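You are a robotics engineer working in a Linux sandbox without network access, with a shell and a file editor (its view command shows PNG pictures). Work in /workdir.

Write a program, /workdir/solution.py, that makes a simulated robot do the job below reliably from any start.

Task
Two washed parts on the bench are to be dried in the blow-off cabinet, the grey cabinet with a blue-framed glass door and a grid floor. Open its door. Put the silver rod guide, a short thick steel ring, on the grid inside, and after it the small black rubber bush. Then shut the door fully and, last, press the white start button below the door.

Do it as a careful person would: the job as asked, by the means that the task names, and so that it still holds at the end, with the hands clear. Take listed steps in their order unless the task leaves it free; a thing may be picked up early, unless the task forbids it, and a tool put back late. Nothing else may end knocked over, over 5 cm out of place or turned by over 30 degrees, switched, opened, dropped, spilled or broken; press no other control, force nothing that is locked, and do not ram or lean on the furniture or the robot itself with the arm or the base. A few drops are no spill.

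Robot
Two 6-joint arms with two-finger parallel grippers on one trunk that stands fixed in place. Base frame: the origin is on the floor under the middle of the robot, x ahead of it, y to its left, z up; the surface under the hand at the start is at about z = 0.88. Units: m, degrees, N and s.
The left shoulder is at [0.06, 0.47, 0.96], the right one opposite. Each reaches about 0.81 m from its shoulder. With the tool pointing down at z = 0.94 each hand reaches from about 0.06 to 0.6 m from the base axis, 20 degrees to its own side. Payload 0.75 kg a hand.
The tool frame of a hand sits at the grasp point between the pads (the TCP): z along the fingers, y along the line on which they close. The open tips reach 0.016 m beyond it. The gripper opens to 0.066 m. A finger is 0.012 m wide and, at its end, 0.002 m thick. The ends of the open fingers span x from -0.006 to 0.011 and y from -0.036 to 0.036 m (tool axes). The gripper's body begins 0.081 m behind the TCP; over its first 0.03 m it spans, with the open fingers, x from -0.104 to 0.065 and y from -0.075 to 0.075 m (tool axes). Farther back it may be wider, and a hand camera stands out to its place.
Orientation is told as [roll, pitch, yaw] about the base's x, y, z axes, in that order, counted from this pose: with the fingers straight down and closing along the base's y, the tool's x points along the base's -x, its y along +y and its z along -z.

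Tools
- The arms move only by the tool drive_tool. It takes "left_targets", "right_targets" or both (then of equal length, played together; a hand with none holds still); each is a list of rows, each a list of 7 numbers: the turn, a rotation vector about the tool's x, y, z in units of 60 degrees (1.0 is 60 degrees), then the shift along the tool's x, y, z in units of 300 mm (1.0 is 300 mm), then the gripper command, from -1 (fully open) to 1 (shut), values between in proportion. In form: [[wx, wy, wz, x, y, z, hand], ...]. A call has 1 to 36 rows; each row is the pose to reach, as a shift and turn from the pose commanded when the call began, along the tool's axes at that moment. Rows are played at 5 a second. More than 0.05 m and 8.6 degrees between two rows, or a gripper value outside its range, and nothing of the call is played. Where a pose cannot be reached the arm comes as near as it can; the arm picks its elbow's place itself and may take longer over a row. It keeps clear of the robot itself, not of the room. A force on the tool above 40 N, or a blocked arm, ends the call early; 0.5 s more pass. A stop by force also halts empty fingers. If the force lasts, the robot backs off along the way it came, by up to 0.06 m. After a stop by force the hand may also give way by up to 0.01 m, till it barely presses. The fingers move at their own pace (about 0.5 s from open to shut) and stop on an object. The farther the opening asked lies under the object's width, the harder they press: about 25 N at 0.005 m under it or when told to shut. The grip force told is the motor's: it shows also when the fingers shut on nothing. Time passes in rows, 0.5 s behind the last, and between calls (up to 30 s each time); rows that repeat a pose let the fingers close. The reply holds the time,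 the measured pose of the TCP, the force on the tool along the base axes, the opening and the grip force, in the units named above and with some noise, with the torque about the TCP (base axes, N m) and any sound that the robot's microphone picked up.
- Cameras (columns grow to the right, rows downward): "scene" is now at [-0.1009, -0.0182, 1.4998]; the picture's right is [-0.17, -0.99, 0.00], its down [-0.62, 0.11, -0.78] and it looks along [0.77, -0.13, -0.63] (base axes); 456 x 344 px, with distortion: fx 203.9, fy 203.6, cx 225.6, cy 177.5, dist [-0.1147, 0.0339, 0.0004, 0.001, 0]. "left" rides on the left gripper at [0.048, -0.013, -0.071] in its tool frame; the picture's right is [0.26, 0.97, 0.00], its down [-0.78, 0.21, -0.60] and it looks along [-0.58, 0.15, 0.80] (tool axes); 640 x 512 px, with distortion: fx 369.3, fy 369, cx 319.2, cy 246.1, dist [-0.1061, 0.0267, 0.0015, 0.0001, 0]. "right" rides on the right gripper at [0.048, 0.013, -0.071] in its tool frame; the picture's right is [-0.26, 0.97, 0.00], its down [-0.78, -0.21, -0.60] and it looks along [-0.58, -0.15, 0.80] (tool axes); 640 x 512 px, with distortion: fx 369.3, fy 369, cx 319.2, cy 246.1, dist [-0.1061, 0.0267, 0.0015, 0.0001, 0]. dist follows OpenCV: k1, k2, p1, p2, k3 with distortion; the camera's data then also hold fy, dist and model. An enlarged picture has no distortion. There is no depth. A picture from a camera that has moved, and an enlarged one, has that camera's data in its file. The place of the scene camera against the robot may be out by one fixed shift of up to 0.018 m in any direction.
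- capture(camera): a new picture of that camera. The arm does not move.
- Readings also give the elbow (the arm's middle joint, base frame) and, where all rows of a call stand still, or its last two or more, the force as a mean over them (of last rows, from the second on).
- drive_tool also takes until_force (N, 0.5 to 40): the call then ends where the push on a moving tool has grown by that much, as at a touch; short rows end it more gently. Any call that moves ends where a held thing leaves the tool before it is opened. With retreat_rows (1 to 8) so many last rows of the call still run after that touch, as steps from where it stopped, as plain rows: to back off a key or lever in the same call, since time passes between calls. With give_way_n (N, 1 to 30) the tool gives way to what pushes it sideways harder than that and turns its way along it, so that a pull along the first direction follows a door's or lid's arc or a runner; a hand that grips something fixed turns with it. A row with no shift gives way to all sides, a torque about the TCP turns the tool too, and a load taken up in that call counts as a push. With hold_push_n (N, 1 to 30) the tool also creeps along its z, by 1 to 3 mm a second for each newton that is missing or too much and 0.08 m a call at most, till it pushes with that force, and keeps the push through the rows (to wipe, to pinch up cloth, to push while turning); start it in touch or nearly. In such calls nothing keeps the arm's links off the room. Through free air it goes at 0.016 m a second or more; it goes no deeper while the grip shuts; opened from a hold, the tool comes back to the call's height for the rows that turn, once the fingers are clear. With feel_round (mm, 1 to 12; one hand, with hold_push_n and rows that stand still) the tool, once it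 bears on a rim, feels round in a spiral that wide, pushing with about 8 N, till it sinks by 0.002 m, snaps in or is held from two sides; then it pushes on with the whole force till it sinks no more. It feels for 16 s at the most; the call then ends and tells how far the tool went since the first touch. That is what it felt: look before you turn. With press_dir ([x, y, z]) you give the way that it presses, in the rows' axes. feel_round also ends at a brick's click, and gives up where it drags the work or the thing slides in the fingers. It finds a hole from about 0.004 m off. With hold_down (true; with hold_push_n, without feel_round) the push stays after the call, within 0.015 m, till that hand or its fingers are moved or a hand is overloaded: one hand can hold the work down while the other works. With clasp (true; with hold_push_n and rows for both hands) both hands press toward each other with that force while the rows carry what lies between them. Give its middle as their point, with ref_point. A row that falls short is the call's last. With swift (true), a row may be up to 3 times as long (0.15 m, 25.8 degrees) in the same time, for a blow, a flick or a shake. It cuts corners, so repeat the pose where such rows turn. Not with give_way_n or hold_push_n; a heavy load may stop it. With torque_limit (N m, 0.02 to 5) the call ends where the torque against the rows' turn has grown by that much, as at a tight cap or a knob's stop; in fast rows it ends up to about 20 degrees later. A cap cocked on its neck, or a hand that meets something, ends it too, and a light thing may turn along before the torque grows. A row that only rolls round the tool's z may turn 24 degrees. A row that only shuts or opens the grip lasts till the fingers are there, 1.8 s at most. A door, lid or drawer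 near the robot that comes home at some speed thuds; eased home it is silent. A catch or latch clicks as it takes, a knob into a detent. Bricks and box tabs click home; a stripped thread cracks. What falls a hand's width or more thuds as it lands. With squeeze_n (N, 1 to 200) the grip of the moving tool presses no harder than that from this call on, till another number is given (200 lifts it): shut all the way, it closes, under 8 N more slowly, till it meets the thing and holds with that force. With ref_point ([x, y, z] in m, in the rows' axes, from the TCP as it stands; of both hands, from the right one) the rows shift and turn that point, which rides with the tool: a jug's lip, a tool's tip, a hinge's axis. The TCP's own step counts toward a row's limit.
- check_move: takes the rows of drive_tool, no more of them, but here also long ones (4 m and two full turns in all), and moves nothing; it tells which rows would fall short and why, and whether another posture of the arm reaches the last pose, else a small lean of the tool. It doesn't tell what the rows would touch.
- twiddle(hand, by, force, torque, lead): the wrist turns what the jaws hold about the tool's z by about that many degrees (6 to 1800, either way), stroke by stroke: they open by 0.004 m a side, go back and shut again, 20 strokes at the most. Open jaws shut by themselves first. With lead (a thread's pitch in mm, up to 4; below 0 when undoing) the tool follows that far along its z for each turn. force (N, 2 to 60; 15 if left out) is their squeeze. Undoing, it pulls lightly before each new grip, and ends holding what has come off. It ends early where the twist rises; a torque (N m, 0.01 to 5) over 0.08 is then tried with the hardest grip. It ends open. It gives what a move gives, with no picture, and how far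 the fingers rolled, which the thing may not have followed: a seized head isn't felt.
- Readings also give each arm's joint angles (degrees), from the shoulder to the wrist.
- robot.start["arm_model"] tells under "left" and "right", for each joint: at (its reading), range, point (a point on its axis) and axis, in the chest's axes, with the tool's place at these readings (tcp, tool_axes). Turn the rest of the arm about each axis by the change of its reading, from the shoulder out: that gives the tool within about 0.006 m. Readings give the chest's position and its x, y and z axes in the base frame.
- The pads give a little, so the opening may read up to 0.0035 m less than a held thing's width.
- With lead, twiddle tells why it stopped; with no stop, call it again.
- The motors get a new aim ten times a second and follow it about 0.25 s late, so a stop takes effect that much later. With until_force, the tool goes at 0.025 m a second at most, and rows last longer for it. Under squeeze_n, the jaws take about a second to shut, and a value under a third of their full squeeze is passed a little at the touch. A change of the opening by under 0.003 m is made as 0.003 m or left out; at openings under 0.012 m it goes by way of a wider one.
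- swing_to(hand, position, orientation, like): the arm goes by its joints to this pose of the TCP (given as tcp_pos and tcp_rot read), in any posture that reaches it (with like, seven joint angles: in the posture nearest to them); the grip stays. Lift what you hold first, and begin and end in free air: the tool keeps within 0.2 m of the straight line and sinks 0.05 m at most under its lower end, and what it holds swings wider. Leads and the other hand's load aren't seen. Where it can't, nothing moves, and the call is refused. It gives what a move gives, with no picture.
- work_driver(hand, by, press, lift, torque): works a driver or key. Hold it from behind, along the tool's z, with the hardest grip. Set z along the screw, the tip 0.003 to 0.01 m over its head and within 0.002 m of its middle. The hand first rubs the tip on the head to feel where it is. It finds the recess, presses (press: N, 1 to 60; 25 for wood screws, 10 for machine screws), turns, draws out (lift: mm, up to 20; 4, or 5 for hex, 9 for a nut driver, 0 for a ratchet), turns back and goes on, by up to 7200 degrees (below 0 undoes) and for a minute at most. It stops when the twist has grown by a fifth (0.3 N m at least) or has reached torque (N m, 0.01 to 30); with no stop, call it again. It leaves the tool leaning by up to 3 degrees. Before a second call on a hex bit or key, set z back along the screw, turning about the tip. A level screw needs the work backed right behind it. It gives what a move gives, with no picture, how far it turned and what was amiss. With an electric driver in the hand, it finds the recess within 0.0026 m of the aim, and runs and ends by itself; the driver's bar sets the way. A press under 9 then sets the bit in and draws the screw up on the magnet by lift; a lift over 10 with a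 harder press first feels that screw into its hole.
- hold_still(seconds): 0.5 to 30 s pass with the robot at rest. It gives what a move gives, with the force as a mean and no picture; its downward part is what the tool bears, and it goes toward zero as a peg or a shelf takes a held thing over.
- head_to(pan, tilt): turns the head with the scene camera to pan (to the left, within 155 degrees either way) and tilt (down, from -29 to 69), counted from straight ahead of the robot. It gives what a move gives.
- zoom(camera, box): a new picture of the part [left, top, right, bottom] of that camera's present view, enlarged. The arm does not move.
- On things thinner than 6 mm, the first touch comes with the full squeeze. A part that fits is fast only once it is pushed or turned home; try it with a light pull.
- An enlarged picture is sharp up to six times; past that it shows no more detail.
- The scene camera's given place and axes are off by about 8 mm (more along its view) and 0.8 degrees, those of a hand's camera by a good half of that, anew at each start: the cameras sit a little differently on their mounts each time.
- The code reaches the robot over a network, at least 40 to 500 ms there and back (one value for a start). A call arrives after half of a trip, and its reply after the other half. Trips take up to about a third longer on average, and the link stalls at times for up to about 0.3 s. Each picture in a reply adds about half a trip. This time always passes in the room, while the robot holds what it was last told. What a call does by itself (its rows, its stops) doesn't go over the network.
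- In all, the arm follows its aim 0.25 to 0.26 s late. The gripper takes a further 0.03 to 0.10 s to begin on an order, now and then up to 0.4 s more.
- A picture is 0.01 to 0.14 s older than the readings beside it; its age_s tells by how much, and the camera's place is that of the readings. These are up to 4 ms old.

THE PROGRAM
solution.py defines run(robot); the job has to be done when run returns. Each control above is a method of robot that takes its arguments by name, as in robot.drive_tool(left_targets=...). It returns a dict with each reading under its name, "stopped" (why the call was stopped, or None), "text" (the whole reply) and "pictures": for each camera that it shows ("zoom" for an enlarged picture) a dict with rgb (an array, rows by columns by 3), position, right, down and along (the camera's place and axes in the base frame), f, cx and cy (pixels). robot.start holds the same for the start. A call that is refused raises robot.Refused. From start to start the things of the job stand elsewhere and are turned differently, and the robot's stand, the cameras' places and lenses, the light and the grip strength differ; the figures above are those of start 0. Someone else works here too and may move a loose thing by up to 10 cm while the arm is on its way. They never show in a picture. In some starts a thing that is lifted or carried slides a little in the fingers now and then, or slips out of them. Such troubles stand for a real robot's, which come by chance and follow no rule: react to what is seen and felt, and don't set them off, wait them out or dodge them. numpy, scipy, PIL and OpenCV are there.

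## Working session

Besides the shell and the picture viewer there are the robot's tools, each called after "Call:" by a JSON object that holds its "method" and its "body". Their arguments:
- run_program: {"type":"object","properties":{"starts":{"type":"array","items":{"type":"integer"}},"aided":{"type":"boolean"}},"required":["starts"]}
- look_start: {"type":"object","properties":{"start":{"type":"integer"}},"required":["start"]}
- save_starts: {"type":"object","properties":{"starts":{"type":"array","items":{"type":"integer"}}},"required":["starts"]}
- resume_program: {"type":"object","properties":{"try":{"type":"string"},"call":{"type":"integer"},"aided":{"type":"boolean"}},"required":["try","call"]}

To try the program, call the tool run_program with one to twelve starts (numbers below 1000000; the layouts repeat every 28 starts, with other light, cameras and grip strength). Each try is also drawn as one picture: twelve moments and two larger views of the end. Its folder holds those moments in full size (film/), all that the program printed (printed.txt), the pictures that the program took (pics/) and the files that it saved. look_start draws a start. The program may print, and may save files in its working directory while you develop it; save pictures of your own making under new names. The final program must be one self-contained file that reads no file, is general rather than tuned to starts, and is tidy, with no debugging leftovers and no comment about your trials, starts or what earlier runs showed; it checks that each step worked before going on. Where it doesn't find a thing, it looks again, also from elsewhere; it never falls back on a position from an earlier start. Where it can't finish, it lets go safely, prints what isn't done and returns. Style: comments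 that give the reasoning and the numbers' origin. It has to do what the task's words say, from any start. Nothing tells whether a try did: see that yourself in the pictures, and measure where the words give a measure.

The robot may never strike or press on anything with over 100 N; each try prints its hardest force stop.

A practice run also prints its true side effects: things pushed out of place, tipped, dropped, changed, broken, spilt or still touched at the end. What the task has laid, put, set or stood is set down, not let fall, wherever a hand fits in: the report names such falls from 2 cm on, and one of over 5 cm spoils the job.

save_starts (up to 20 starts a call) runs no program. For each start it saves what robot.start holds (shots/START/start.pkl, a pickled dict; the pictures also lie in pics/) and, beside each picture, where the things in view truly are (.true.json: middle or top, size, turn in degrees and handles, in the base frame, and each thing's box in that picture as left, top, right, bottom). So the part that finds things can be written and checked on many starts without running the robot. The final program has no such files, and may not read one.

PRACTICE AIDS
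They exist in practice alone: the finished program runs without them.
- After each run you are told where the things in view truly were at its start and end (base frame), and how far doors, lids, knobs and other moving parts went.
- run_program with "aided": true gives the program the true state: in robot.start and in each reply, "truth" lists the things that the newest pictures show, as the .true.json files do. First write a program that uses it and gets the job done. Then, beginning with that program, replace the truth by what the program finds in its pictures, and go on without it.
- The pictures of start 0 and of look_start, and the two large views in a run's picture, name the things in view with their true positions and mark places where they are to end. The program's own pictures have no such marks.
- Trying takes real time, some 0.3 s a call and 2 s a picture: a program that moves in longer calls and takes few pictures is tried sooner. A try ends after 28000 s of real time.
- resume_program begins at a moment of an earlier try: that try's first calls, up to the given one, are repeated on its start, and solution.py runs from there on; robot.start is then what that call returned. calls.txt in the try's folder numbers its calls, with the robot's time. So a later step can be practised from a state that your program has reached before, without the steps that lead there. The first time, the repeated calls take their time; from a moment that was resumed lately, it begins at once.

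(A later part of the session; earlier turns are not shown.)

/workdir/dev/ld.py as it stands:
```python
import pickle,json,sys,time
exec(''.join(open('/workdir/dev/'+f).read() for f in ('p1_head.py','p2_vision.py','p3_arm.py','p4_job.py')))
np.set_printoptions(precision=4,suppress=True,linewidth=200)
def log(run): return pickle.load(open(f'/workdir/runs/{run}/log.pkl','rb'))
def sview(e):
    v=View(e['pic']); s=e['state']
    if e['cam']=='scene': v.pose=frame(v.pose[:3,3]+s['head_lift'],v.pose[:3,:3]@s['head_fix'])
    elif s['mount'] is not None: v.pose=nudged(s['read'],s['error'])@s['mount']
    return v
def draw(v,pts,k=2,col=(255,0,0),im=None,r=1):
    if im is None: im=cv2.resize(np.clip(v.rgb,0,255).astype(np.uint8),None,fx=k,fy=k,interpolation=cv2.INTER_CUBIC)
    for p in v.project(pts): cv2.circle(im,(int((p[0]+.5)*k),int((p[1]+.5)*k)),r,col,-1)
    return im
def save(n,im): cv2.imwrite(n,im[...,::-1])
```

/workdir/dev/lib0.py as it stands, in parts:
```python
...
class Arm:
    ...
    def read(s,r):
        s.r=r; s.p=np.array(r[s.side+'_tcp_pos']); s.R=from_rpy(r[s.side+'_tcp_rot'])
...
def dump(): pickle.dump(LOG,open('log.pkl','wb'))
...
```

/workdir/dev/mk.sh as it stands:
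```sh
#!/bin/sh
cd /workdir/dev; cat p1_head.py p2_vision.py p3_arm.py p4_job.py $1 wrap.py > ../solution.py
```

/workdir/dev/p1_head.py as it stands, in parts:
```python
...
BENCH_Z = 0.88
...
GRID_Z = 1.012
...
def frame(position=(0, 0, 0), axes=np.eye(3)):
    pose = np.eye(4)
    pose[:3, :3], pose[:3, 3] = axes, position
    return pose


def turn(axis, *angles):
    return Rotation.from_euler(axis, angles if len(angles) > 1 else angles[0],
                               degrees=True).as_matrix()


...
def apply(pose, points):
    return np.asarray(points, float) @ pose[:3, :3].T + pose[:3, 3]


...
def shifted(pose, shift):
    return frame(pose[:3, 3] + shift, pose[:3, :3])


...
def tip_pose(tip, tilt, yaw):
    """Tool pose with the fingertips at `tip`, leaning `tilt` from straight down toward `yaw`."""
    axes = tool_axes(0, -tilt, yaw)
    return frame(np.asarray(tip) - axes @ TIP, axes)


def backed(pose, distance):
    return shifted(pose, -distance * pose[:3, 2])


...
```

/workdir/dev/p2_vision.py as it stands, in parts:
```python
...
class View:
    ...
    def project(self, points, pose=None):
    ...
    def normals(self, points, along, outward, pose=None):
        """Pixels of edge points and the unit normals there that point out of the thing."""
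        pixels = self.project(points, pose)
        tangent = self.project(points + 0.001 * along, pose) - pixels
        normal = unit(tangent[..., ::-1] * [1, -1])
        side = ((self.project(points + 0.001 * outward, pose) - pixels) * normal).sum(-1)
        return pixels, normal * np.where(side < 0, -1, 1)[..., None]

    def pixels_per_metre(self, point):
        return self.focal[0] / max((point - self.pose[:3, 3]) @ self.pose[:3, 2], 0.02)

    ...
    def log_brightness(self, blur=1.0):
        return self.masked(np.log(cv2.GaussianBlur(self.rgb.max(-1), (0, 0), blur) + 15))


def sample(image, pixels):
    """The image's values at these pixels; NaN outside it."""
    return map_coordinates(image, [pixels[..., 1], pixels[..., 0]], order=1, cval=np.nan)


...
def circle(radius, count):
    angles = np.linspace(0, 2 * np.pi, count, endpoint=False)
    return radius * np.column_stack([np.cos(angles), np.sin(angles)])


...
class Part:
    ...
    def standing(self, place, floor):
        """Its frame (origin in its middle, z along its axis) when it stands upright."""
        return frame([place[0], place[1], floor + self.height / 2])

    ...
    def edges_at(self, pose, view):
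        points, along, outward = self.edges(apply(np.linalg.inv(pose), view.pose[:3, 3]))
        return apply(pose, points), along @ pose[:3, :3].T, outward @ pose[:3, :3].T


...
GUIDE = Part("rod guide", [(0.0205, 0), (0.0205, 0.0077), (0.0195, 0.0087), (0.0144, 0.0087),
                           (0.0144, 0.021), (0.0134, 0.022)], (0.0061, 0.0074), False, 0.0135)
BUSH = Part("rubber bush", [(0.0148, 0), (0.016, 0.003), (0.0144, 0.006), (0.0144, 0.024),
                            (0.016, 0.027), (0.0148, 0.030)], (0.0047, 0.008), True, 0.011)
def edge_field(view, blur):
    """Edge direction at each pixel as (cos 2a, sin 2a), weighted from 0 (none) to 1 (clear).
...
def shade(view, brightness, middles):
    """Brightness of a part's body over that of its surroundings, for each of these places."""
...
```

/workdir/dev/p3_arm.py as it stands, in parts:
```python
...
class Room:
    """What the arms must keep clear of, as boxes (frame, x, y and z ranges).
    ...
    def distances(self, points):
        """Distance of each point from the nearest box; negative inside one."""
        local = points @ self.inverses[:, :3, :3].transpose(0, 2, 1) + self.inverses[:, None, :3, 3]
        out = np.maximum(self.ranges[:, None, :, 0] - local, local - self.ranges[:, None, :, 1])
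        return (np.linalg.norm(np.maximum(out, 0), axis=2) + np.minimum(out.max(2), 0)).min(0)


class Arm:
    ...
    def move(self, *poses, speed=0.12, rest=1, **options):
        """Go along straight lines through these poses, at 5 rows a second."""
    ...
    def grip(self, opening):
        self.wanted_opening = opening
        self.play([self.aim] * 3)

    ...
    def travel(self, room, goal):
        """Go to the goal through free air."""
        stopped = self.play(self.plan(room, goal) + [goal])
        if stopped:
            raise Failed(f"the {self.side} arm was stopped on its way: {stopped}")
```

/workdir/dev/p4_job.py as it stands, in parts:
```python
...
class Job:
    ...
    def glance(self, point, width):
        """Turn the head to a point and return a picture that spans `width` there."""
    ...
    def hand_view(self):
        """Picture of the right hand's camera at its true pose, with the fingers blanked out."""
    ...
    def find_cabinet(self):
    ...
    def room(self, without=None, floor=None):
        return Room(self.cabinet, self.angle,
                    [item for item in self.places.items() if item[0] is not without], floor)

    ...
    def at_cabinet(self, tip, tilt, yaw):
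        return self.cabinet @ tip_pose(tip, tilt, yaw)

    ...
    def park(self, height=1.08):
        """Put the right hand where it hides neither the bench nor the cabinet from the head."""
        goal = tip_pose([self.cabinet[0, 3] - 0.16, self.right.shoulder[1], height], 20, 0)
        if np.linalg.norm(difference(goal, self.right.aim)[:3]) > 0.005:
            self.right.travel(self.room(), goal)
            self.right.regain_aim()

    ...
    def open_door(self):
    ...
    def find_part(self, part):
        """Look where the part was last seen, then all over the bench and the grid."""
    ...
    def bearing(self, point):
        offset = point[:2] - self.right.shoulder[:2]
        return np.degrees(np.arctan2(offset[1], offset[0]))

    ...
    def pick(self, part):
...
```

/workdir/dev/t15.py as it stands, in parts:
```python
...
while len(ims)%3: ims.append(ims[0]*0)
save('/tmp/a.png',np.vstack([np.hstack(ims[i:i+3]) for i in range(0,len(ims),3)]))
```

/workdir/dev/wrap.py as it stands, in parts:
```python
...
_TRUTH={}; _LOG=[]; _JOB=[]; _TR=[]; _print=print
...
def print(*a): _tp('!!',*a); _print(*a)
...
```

```bash
cd /workdir/dev && cat > e4.py <<'EOF'
def run(robot):
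    # practice only: tip both parts over to get pictures of fallen parts
    job = Job(robot); job.find_cabinet(); job.open_door()
    job.find_part(BUSH); job.find_part(GUIDE); arm=job.right
    for part,y in ((BUSH,-0.25),(GUIDE,-0.42)):
        job.pick(part); job.places.pop(part)
        p=job.at_cabinet([-0.08,y,0.95],50,job.bearing(apply(job.cabinet,[-0.08,y,0.9])))
        arm.travel(job.room(),p)
        q=p@frame(axes=turn('z',-115))
        arm.move(p@frame(axes=turn('z',-60)),q,shifted(q,[0,0,-0.025]))
        arm.grip(0.06); arm.load=np.zeros((0,3)); arm.move(shifted(q,[0,0,0.03]),shifted(p@frame(axes=turn('z',-60)),[0,0,0.03]),shifted(p,[0,0,0.03]))
        job.park()
    for y in (-0.5,-0.29,-0.08): job.glance(apply(job.cabinet,[-0.07,y,0.895]),0.3)
    for y in (-0.29,-0.12): job.glance(apply(job.cabinet,[0.12,y,1.027]),0.3)
    for part,nm in ((GUIDE,'wet rod guide'),(BUSH,'test bush')):
        c=np.array(_TRUTH[nm]['centre']); print(nm,_TRUTH[nm])
        if c[2]>0.85:
            for yaw in (0,-30):
                g=tip_pose(c,45,job.bearing(c)+yaw)
                arm.wanted_opening=0.066
                try:
                    arm.travel(job.room(),backed(g,0.075)); job.hand_view(); arm.move(backed(g,0.04)); job.hand_view(); arm.move(backed(g,0.075))
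                except Failed as e: print(e)
EOF
./mk.sh e4.py
```

```text
(no output)
```

Call:
{"method": "run_program", "body": {"starts": [28,30,34], "aided": true}}

```text
start 28: the program ran to its end; ended at 152 s after 93 calls; force stops 0; side effects: none; picture: runs/009_start28/film.png
truly, at the start (base frame, m): blow-off cabinet door middle [0.483, -0.152, 1.162], turned to 0.0 degrees (shut 0.0, open 110.0); wet rod guide middle [0.377, -0.511, 0.891], turned -43.0 degrees; blow-off cabinet grid top [0.635, -0.15, 1.012], turned -90.0 degrees; test bush middle [0.355, -0.26, 0.895], turned 140.0 degrees; blow-off cabinet start button middle [0.468, -0.105, 0.915], slid to -0.0 (shut 0.0, open 0.004); salt test coupon middle [0.445, 0.34, 0.921], turned -90.0 degrees; salt spray chamber start button middle [0.37, 0.385, 0.83], slid to -0.0 (shut 0.0, open 0.004); venting drill guard door middle [0.484, -0.748, 1.264], turned to 0.0 degrees (shut 0.0, open 110.0); salt spray chamber stop button middle [0.37, 0.295, 0.83], slid to -0.0 (shut 0.0, open 0.004); blow-off cabinet stop button middle [0.468, -0.195, 0.915], slid to -0.0 (shut 0.0, open 0.004)
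truly, at the end (base frame, m): blow-off cabinet door middle [0.265, 0.062, 1.162], turned to 93.4 degrees (shut 0.0, open 110.0); wet rod guide middle [0.439, -0.386, 0.891], turned 104.0 degrees; blow-off cabinet grid top [0.635, -0.15, 1.012], turned -90.0 degrees; test bush middle [0.352, -0.134, 0.896], turned 28.0 degrees; blow-off cabinet start button middle [0.468, -0.105, 0.915], slid to -0.0 (shut 0.0, open 0.004); salt test coupon middle [0.445, 0.34, 0.921], turned -90.0 degrees; air bench hex keys drawer middle [0.524, -0.145, 0.723], slid to 0.0 (shut 0.0, open 0.352); salt spray chamber start button middle [0.37, 0.385, 0.83], slid to -0.0 (shut 0.0, open 0.004); salt spray chamber stop button middle [0.37, 0.295, 0.83], slid to -0.0 (shut 0.0, open 0.004)
truly, parts that move: blow-off cabinet door turns from 0 (shut) to 110 (open) degrees: 0 at the start, 0 to 93.4 on the way, 93.4 at the end; blow-off cabinet start button slides from 0 (shut) to 4 (open) mm: -0 at the start, -0 to -0 on the way, -0 at the end; salt spray chamber start button slides from 0 (shut) to 4 (open) mm: -0 at the start, -0 to -0 on the way, -0 at the end; venting drill guard door turns from 0 (shut) to 110 (open) degrees: 0 at the start, 0 to 0 on the way, 0 at the end; salt spray chamber stop button slides from 0 (shut) to 4 (open) mm: -0 at the start, -0 to -0 on the way, -0 at the end; blow-off cabinet stop button slides from 0 (shut) to 4 (open) mm: -0 at the start, -0 to -0 on the way, -0 at the end; air bench nuts drawer slides from 0 (shut) to 352 (open) mm: 0 at the start, 0 to 0 on the way, 0 at the end; venting drill drill turns from 0 (shut) to 360 (open) degrees: -0 at the start, -0 to -0 on the way, -0 at the end
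wet rod guide {'name': 'wet rod guide', 'centre': [0.439, -0.386, 0.891], 'size': [0.041, 0.041, 0.022], 'yaw': 104.0, 'tilt': 0, 'foot_top_z': [0.88, 0.902]}
test bush {'name': 'test bush', 'centre': [0.352, -0.134, 0.896], 'size': [0.032, 0.032, 0.03], 'yaw': 28.0, 'tilt': 90, 'foot_top_z': [0.875, 0.917]}

start 30: the program ran to its end; ended at 165 s after 93 calls; force stops 0; side effects: guide wet was dropped, not set down; wet rod guide was let fall 6 cm into its place; picture: runs/009_start30/film.png
truly, at the start (base frame, m): blow-off cabinet door middle [0.483, -0.052, 1.162], turned to 0.0 degrees (shut 0.0, open 110.0); wet rod guide middle [0.424, -0.469, 0.891], turned 40.0 degrees; blow-off cabinet grid top [0.635, -0.05, 1.012], turned -90.0 degrees; test bush middle [0.383, -0.118, 0.895], turned 161.0 degrees; venting drill guard door middle [0.484, -0.648, 1.264], turned to 0.0 degrees (shut 0.0, open 110.0); salt test coupon middle [0.445, 0.44, 0.921], turned -90.0 degrees; venting drill start button middle [0.468, -0.605, 0.915], slid to -0.0 (shut 0.0, open 0.004); salt spray chamber start button middle [0.37, 0.485, 0.83], slid to -0.0 (shut 0.0, open 0.004); salt spray chamber stop button middle [0.37, 0.395, 0.83], slid to -0.0 (shut 0.0, open 0.004); venting drill stop button middle [0.468, -0.695, 0.915], slid to -0.0 (shut 0.0, open 0.004); venting drill drill middle [0.645, -0.672, 1.08], turned to -0.0 degrees (shut 0.0, open 360.0)
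truly, at the end (base frame, m): blow-off cabinet door middle [0.265, 0.162, 1.162], turned to 93.4 degrees (shut 0.0, open 110.0); wet rod guide middle [0.452, -0.292, 0.891], turned 65.0 degrees; blow-off cabinet grid top [0.635, -0.05, 1.012], turned -90.0 degrees; test bush middle [0.335, -0.099, 0.896], turned 92.0 degrees; blow-off cabinet start button middle [0.468, -0.005, 0.915], slid to -0.0 (shut 0.0, open 0.004); blow-off cabinet stop button middle [0.468, -0.095, 0.915], slid to -0.0 (shut 0.0, open 0.004); salt test coupon middle [0.445, 0.44, 0.921], turned -90.0 degrees; salt spray chamber start button middle [0.37, 0.485, 0.83], slid to -0.0 (shut 0.0, open 0.004); air bench hex keys drawer middle [0.524, -0.045, 0.723], slid to 0.0 (shut 0.0, open 0.352); salt spray chamber stop button middle [0.37, 0.395, 0.83], slid to -0.0 (shut 0.0, open 0.004)
truly, parts that move: blow-off cabinet door turns from 0 (shut) to 110 (open) degrees: 0 at the start, 0 to 93.4 on the way, 93.4 at the end; venting drill guard door turns from 0 (shut) to 110 (open) degrees: 0 at the start, 0 to 0 on the way, 0 at the end; venting drill start button slides from 0 (shut) to 4 (open) mm: -0 at the start, -0 to -0 on the way, -0 at the end; salt spray chamber start button slides from 0 (shut) to 4 (open) mm: -0 at the start, -0 to -0 on the way, -0 at the end; salt spray chamber stop button slides from 0 (shut) to 4 (open) mm: -0 at the start, -0 to -0 on the way, -0 at the end; venting drill stop button slides from 0 (shut) to 4 (open) mm: -0 at the start, -0 to -0 on the way, -0 at the end; venting drill drill turns from 0 (shut) to 360 (open) degrees: -0 at the start, -0 to -0 on the way, -0 at the end; blow-off cabinet start button slides from 0 (shut) to 4 (open) mm: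 -0 at the start, -0 to -0 on the way, -0 at the end
wet rod guide {'name': 'wet rod guide', 'centre': [0.452, -0.292, 0.891], 'size': [0.041, 0.041, 0.022], 'yaw': 65.0, 'tilt': 0, 'foot_top_z': [0.88, 0.902]}
test bush {'name': 'test bush', 'centre': [0.335, -0.099, 0.896], 'size': [0.032, 0.032, 0.03], 'yaw': 92.0, 'tilt': 90, 'foot_top_z': [0.876, 0.916]}

start 34: the program ran to its end; ended at 177 s after 90 calls; force stops 0; side effects: wet rod guide was let fall 5 cm into its place; picture: runs/009_start34/film.png
truly, at the start (base frame, m): blow-off cabinet door middle [0.433, -0.102, 1.162], turned to 0.0 degrees (shut 0.0, open 110.0); wet rod guide middle [0.323, -0.377, 0.891], turned -138.0 degrees; blow-off cabinet grid top [0.585, -0.1, 1.012], turned -90.0 degrees; test bush middle [0.293, -0.309, 0.895], turned -166.0 degrees; blow-off cabinet start button middle [0.418, -0.055, 0.915], slid to -0.0 (shut 0.0, open 0.004); salt test coupon middle [0.395, 0.39, 0.921], turned -90.0 degrees; salt spray chamber start button middle [0.32, 0.435, 0.83], slid to -0.0 (shut 0.0, open 0.004); venting drill guard door middle [0.434, -0.698, 1.264], turned to 0.0 degrees (shut 0.0, open 110.0); salt spray chamber stop button middle [0.32, 0.345, 0.83], slid to -0.0 (shut 0.0, open 0.004); venting drill start button middle [0.418, -0.655, 0.915], slid to -0.0 (shut 0.0, open 0.004); blow-off cabinet stop button middle [0.418, -0.145, 0.915], slid to -0.0 (shut 0.0, open 0.004); venting drill stop button middle [0.418, -0.745, 0.915], slid to -0.0 (shut 0.0, open 0.004)
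truly, at the end (base frame, m): blow-off cabinet door middle [0.215, 0.109, 1.162], turned to 92.6 degrees (shut 0.0, open 110.0); wet rod guide middle [0.408, -0.336, 0.891], turned -10.0 degrees; blow-off cabinet grid top [0.585, -0.1, 1.012], turned -90.0 degrees; test bush middle [0.329, -0.133, 0.895], turned 93.0 degrees; blow-off cabinet start button middle [0.418, -0.055, 0.915], slid to -0.0 (shut 0.0, open 0.004); blow-off cabinet stop button middle [0.418, -0.145, 0.915], slid to -0.0 (shut 0.0, open 0.004); salt test coupon middle [0.395, 0.39, 0.921], turned -90.0 degrees; air bench hex keys drawer middle [0.474, -0.095, 0.723], slid to 0.0 (shut 0.0, open 0.352); salt spray chamber start button middle [0.32, 0.435, 0.83], slid to -0.0 (shut 0.0, open 0.004); salt spray chamber stop button middle [0.32, 0.345, 0.83], slid to -0.0 (shut 0.0, open 0.004)
truly, parts that move: blow-off cabinet door turns from 0 (shut) to 110 (open) degrees: 0 at the start, 0 to 92.6 on the way, 92.6 at the end; blow-off cabinet start button slides from 0 (shut) to 4 (open) mm: -0 at the start, -0 to -0 on the way, -0 at the end; salt spray chamber start button slides from 0 (shut) to 4 (open) mm: -0 at the start, -0 to -0 on the way, -0 at the end; venting drill guard door turns from 0 (shut) to 110 (open) degrees: 0 at the start, 0 to 0 on the way, 0 at the end; salt spray chamber stop button slides from 0 (shut) to 4 (open) mm: -0 at the start, -0 to -0 on the way, -0 at the end; venting drill start button slides from 0 (shut) to 4 (open) mm: -0 at the start, -0 to -0 on the way, -0 at the end; blow-off cabinet stop button slides from 0 (shut) to 4 (open) mm: -0 at the start, -0 to -0 on the way, -0 at the end; venting drill stop button slides from 0 (shut) to 4 (open) mm: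 -0 at the start, -0 to -0 on the way, -0 at the end
wet rod guide {'name': 'wet rod guide', 'centre': [0.408, -0.336, 0.891], 'size': [0.041, 0.041, 0.022], 'yaw': -10.0, 'tilt': 0, 'foot_top_z': [0.88, 0.902]}
test bush {'name': 'test bush', 'centre': [0.329, -0.133, 0.895], 'size': [0.032, 0.032, 0.03], 'yaw': 93.0, 'tilt': 180, 'foot_top_z': [0.88, 0.91]}
```

```bash
cd /workdir/dev && cat > t16.py <<'EOF'
exec(open('ld.py').read())
L=log('009_start28')+log('009_start30')
ims=[]
for R in (log('009_start28'),log('009_start30')):
  sel=[e for e in R if e['cam']=='scene'][-4:-2]+[e for e in R if e['cam']=='right'][-4:]
  for e in sel:
        v=sview(e)
        im=np.clip(v.rgb,0,255).astype(np.uint8); im=cv2.resize(im,(480,384)); cv2.putText(im,str(e['n']),(10,30),0,1,(255,255,0),2); ims.append(im)
save('/tmp/a.png',np.vstack([np.hstack(ims[i:i+3]) for i in range(0,len(ims),3)]))
EOF
python t16.py
```

```text
(no output)
```

View /tmp/a.png

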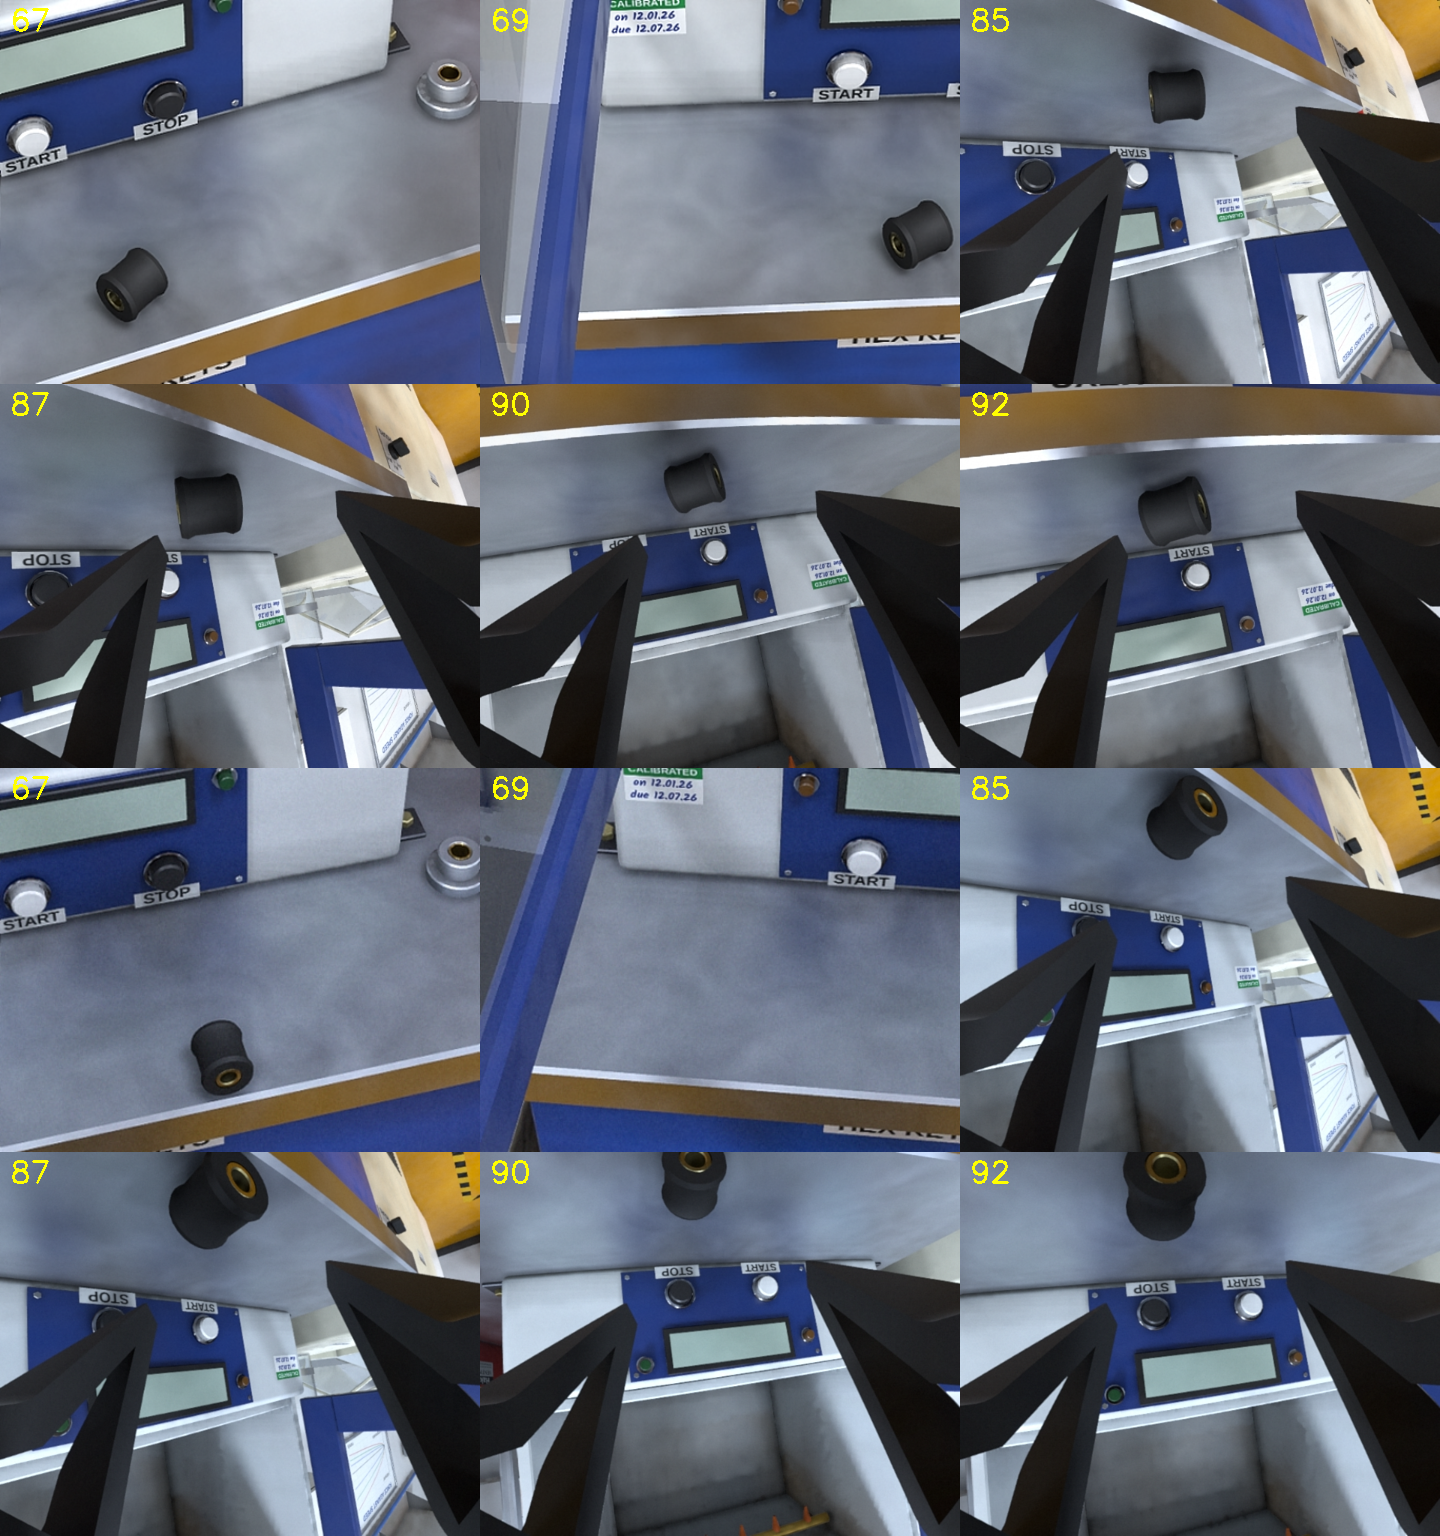

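```bash
cd /workdir/dev && cat > t17.py <<'EOF'
exec(open('ld.py').read())
import glob,os
def supB(field,pixels,normals):
    nx,ny=normals[...,0],normals[...,1]; w=np.stack([nx*nx-ny*ny,2*nx*ny],-1); b=w.mean(0)
    F=np.nan_to_num(np.stack([sample(f,pixels) for f in field],-1))
    agree=(F*w).sum(-1)
    A=agree.mean(-1)
    B=(F*(w-b)).sum(-1).mean(-1)/(1-b@b)
    # four direction classes
    ang=np.degrees(np.arctan2(w[:,1],w[:,0])-np.arctan2(b[1],b[0]))
    cls=np.round(ang/90).astype(int)%4
    M=np.stack([agree[:,cls==k].mean(-1) if (cls==k).sum()>2 else A for k in range(4)],-1)
    C=M.mean(-1); D=np.sort(M,-1)[:,:3].mean(-1); E=np.sort(M,-1)[:,:2].mean(-1)
    return np.stack([A,B,C,D,E],-1)
def allmatch(view,part,centre,reach,floor,fallen,room):
    scale = view.pixels_per_metre(np.r_[centre[:2], floor])
    field, brightness = edge_field(view, max(0.8, 0.0005 * scale)), view.log_brightness()
    tiles = [np.arange(-r, r, 0.06) + min(r, 0.03) for r in np.broadcast_to(reach, 2)]
    slides = np.array([[x, y, 0] for x in np.arange(-.03,.03, 0.0015) for y in np.arange(-.03,.03, 0.0015)])
    S=[];P=[]
    for offset in itertools.product(*tiles):
        place = np.add(centre[:2], offset); pixel = view.project(np.r_[place, floor])
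        if np.any(pixel < -0.04 * scale) or np.any(pixel > view.size + 0.04 * scale): continue
        middles = np.r_[place, floor + part.height / 2] + slides
        likely = (shade(view, brightness, middles) < 0.65) == part.dark
        likely &= np.abs(room.distances(middles) - 0.014) < 0.006
        likely = slides[likely]
        if not len(likely): continue
        for pose in part.fallen(place, floor) if fallen else [part.standing(place, floor)]:
            points, along, outward = part.edges_at(pose, view)
            S.append(supB(field, view.project(points + likely[:, None]), view.normals(points, along, outward)[1])); P.append(pose[:3,3]+likely)
    return (np.vstack(S),np.vstack(P)) if S else (np.zeros((1,5)),np.zeros((1,3)))
out=[]
for run in sys.argv[2:]:
    L=log(run); seen=set()
    for e in L:
        if e['cam']!='scene' or not ('find_part' in e['who'] or e['who']=='enlarge<glance'): continue
        v=sview(e); s=e['state']; cab=s['cabinet']; T=e['truth']; piv=T['blow-off cabinet door']['pivot']
        # spot: where the axis meets the floor
        def hit(z): return v.pose[:3,3]+v.pose[:3,2]*(z-v.pose[2,3])/v.pose[2,2]
        g=hit(GRID_Z+.015); floor=GRID_Z if apply(np.linalg.inv(cab),g)[0]>0.03 else BENCH_Z; spot=hit(floor+.015)
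        room=Room(cab,s['angle'])
        for part,nm in ((GUIDE,'wet rod guide'),(BUSH,'test bush')):
            t=T[nm]; c=apply(cab,np.array(t['centre'])-[piv[0],piv[1],0]); px=v.project(c); inview=np.all(px>35)&np.all(px<v.size-35)&(abs(c[2]-floor-.013)<.02)
            other=T['test bush' if part is GUIDE else 'wet rod guide']; oc=apply(cab,np.array(other['centre'])-[piv[0],piv[1],0])
            for fallen in (False,True):
                S,P=allmatch(v,part,spot,0.15,floor,fallen,room); d=np.linalg.norm((P-c)[:,:2],axis=1); do=np.linalg.norm((P-oc)[:,:2],axis=1)
                # parallax: matches of the same thing on the wrong floor are not counted as false
                dp=np.linalg.norm(v.project(P)-px,axis=1)
                near=S[d<.008].max(0) if inview and (d<.008).any() else None
                far=S[(dp>45)&(do>.03)]; far=far.max(0) if len(far) else None
                oth=S[do<.03]; oth=oth.max(0) if len(oth) else None
                out.append((run,e['n'],part.name,floor,fallen,t['tilt'],near,far,oth))
pickle.dump(out,open(sys.argv[1],'wb'))
EOF
(python t17.py /tmp/b1.pkl 008_start51 008_start41 008_start38 009_start28 007_start1 007_start3 &  python t17.py /tmp/b2.pkl 008_start32 008_start33 008_start44 009_start30 009_start34 007_start6 007_start7 ; wait) 2>&1 | tail -5
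cat > t18.py <<'EOF'
import pickle,numpy as np
np.set_printoptions(precision=2,suppress=True,linewidth=200)
O=pickle.load(open('/tmp/b1.pkl','rb'))+pickle.load(open('/tmp/b2.pkl','rb'))
for nm in ('rod guide','rubber bush'):
  for floor in (0.88,1.012):
    for fallen in (False,True):
        R=[o for o in O if o[2]==nm and o[3]==floor and o[4]==fallen]
        print(nm,floor,'fallen model' if fallen else 'upright model')
        for lab,sel in (('true',[o[6] for o in R if o[6] is not None and (45<o[5]<135)==fallen]),('wrongpose',[o[6] for o in R if o[6] is not None and (45<o[5]<135)!=fallen]),('false',[o[7] for o in R if o[7] is not None]),('other',[o[8] for o in R if o[8] is not None])):
            if sel: sel=np.array(sel); print('   ',lab,len(sel),'min',sel.min(0),'med',np.median(sel,0),'max',sel.max(0))
EOF
python t18.py
```

```text
Still running in the background as job /tmp/bash_jobs.1000/b1fecf6d147f (pid 2942).
```

```bash
cat /tmp/bash_jobs.1000/b1fecf6d147f/stdout /tmp/bash_jobs.1000/b1fecf6d147f/stderr
```

```text
rod guide 0.88 upright model
    true 34 min [0.4  0.4  0.39 0.33 0.27] med [0.68 0.68 0.68 0.66 0.61] max [0.75 0.75 0.75 0.72 0.7 ]
    false 77 min [0.1  0.09 0.09 0.06 0.03] med [0.15 0.15 0.14 0.1  0.08] max [0.25 0.25 0.24 0.21 0.19]
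    other 55 min [-0.01 -0.01 -0.01 -0.04 -0.05] med [0.15 0.15 0.15 0.12 0.1 ] max [0.37 0.37 0.37 0.35 0.3 ]
rod guide 0.88 fallen model
    wrongpose 34 min [0.41 0.41 0.41 0.36 0.3 ] med [0.52 0.5  0.49 0.45 0.41] max [0.63 0.61 0.6  0.57 0.56]
    false 77 min [0.27 0.18 0.2  0.13 0.08] med [0.34 0.27 0.27 0.23 0.2 ] max [0.66 0.37 0.36 0.34 0.32]
    other 55 min [0.03 0.02 0.02 0.01 0.01] med [0.33 0.32 0.29 0.27 0.25] max [0.46 0.46 0.46 0.4  0.39]
rod guide 1.012 upright model
    true 37 min [0.32 0.31 0.3  0.25 0.17] med [0.47 0.46 0.46 0.4  0.38] max [0.66 0.65 0.66 0.62 0.6 ]
    false 44 min [0.11 0.13 0.13 0.07 0.02] med [0.16 0.17 0.17 0.12 0.08] max [0.21 0.21 0.2  0.14 0.13]
    other 23 min [ 0.09  0.06  0.05 -0.08 -0.16] med [0.15 0.16 0.15 0.1  0.06] max [0.29 0.27 0.28 0.25 0.18]
rod guide 1.012 fallen model
    wrongpose 37 min [0.3  0.3  0.3  0.22 0.2 ] med [0.39 0.37 0.36 0.32 0.29] max [0.48 0.48 0.47 0.44 0.41]
    false 44 min [0.42 0.25 0.29 0.23 0.19] med [0.53 0.29 0.37 0.31 0.24] max [0.62 0.4  0.47 0.4  0.36]
    other 23 min [ 0.18  0.12  0.13  0.05 -0.02] med [0.36 0.28 0.28 0.23 0.19] max [0.51 0.35 0.35 0.3  0.24]
rubber bush 0.88 upright model
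    true 36 min [0.62 0.62 0.62 0.6  0.58] med [0.71 0.71 0.71 0.69 0.68] max [0.8  0.8  0.8  0.79 0.78]
    wrongpose 3 min [0.22 0.22 0.22 0.15 0.1 ] med [0.22 0.22 0.23 0.16 0.12] max [0.27 0.27 0.26 0.23 0.22]
    false 54 min [-0.03 -0.04 -0.04 -0.08 -0.17] med [ 0.02  0.01  0.01  0.   -0.01] max [0.09 0.09 0.08 0.06 0.04]
    other 6 min [-0.11 -0.13 -0.12 -0.16 -0.2 ] med [-0.07 -0.08 -0.08 -0.12 -0.19] max [0.2  0.18 0.18 0.13 0.09]
rubber bush 0.88 fallen model
    true 3 min [0.49 0.53 0.51 0.43 0.42] med [0.52 0.55 0.53 0.48 0.46] max [0.63 0.64 0.63 0.58 0.54]
    wrongpose 36 min [0.62 0.63 0.63 0.61 0.59] med [0.71 0.71 0.71 0.69 0.68] max [0.8  0.8  0.8  0.79 0.78]
    false 54 min [ 0.    0.    0.   -0.06 -0.11] med [0.1  0.11 0.1  0.06 0.02] max [0.17 0.17 0.2  0.13 0.12]
    other 6 min [ 0.06  0.08  0.04 -0.   -0.01] med [0.09 0.11 0.09 0.06 0.04] max [0.34 0.33 0.33 0.31 0.27]
rubber bush 1.012 upright model
    true 21 min [0.5  0.51 0.49 0.44 0.39] med [0.56 0.57 0.57 0.54 0.51] max [0.64 0.65 0.65 0.59 0.57]
    false 44 min [ 0.    0.    0.   -0.05 -0.08] med [ 0.07  0.08  0.07  0.03 -0.  ] max [0.19 0.18 0.18 0.13 0.13]
    other 38 min [0.07 0.06 0.07 0.05 0.04] med [0.42 0.41 0.41 0.37 0.33] max [0.5  0.49 0.49 0.46 0.42]
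rubber bush 1.012 fallen model
    wrongpose 21 min [0.5  0.51 0.49 0.44 0.39] med [0.57 0.57 0.57 0.54 0.51] max [0.64 0.65 0.66 0.59 0.57]
    false 44 min [ 0.    0.    0.    0.   -0.04] med [0.28 0.13 0.18 0.14 0.08] max [0.4  0.25 0.27 0.23 0.21]
    other 38 min [0.15 0.12 0.12 0.08 0.07] med [0.44 0.44 0.42 0.39 0.36] max [0.51 0.5  0.5  0.48 0.45]
```

```bash
cd /workdir/dev && cat > t19.py <<'EOF'
exec(open('t17.py').read().split("out=[]")[0])
res={}
for run in '008_start51 008_start41 008_start38 009_start28 007_start1 007_start3 008_start32 008_start33 008_start44 009_start30 009_start34 007_start6 007_start7'.split():
    for e in log(run):
        if e['cam']!='scene' or not ('find_part' in e['who'] or e['who']=='enlarge<glance'): continue
        v=sview(e); s=e['state']; cab=s['cabinet']; T=e['truth']; piv=T['blow-off cabinet door']['pivot']
        for part,nm in ((GUIDE,'wet rod guide'),(BUSH,'test bush')):
            t=T[nm]; c=apply(cab,np.array(t['centre'])-[piv[0],piv[1],0]); px=v.project(c)
            if not(np.all(px>45)&np.all(px<v.size-45)) or 45<t['tilt']<135: continue
            scale=v.pixels_per_metre(c); field=edge_field(v,max(.8,.0005*scale)); br=v.log_brightness()
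            sl=np.array([[x,y,0] for x in np.arange(-.008,.008,.0015) for y in np.arange(-.008,.008,.0015)])
            P,A,O=part.edges_at(frame(c),v); S=supB(field,v.project(P+sl[:,None]),v.normals(P,A,O)[1])[:,1]; b=S.argmax()
            sl2=sl[b]+np.array([[x,y,0] for x in np.arange(-.0015,.0016,.0005) for y in np.arange(-.0015,.0016,.0005)])
            S2=supB(field,v.project(P+sl2[:,None]),v.normals(P,A,O)[1])[:,1]
            m=c+sl[b]; ring=circle(1,12)@v.pose[:3,:2].T
            inner=sample(br,v.project(np.vstack([m+r*ring for r in (.007,.011)]))); outer=sample(br,v.project(m+.028*ring))
            res.setdefault((nm,c[2]>1),[]).append([S[b],S2.max(),shade(v,br,m[None])[0],np.exp(np.percentile(inner,70)-np.nanmedian(outer)),np.exp(np.percentile(inner,70))-15])
for k,r in res.items(): r=np.array(r); print(k,len(r),'\n min',r.min(0),'\n med',np.median(r,0),'\n max',r.max(0))
EOF
python t19.py
```

```text
('wet rod guide', np.False_) 34 
 min [ 0.4701  0.6049  0.8862  1.0701 96.8543] 
 med [  0.6784   0.698    1.0176   1.1976 121.4076] 
 max [  0.7691   0.7719   1.1588   1.4653 153.1565]
('test bush', np.False_) 34 
 min [ 0.6578  0.6793  0.3049  0.4243 33.8357] 
 med [ 0.716   0.7518  0.3397  0.4603 42.8504] 
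 max [ 0.7902  0.7998  0.4187  0.5434 55.9905]
('wet rod guide', np.True_) 37 
 min [  0.5503   0.5828   0.5277   0.6727 104.0663] 
 med [  0.6109   0.6331   0.5987   0.7281 119.0586] 
 max [  0.6656   0.6884   0.662    0.7958 155.4173]
('test bush', np.True_) 20 
 min [ 0.5022  0.5122  0.2399  0.2585 30.6537] 
 med [ 0.5667  0.5939  0.2516  0.2695 35.903 ] 
 max [ 0.6169  0.6597  0.2697  0.2847 47.7883]
```

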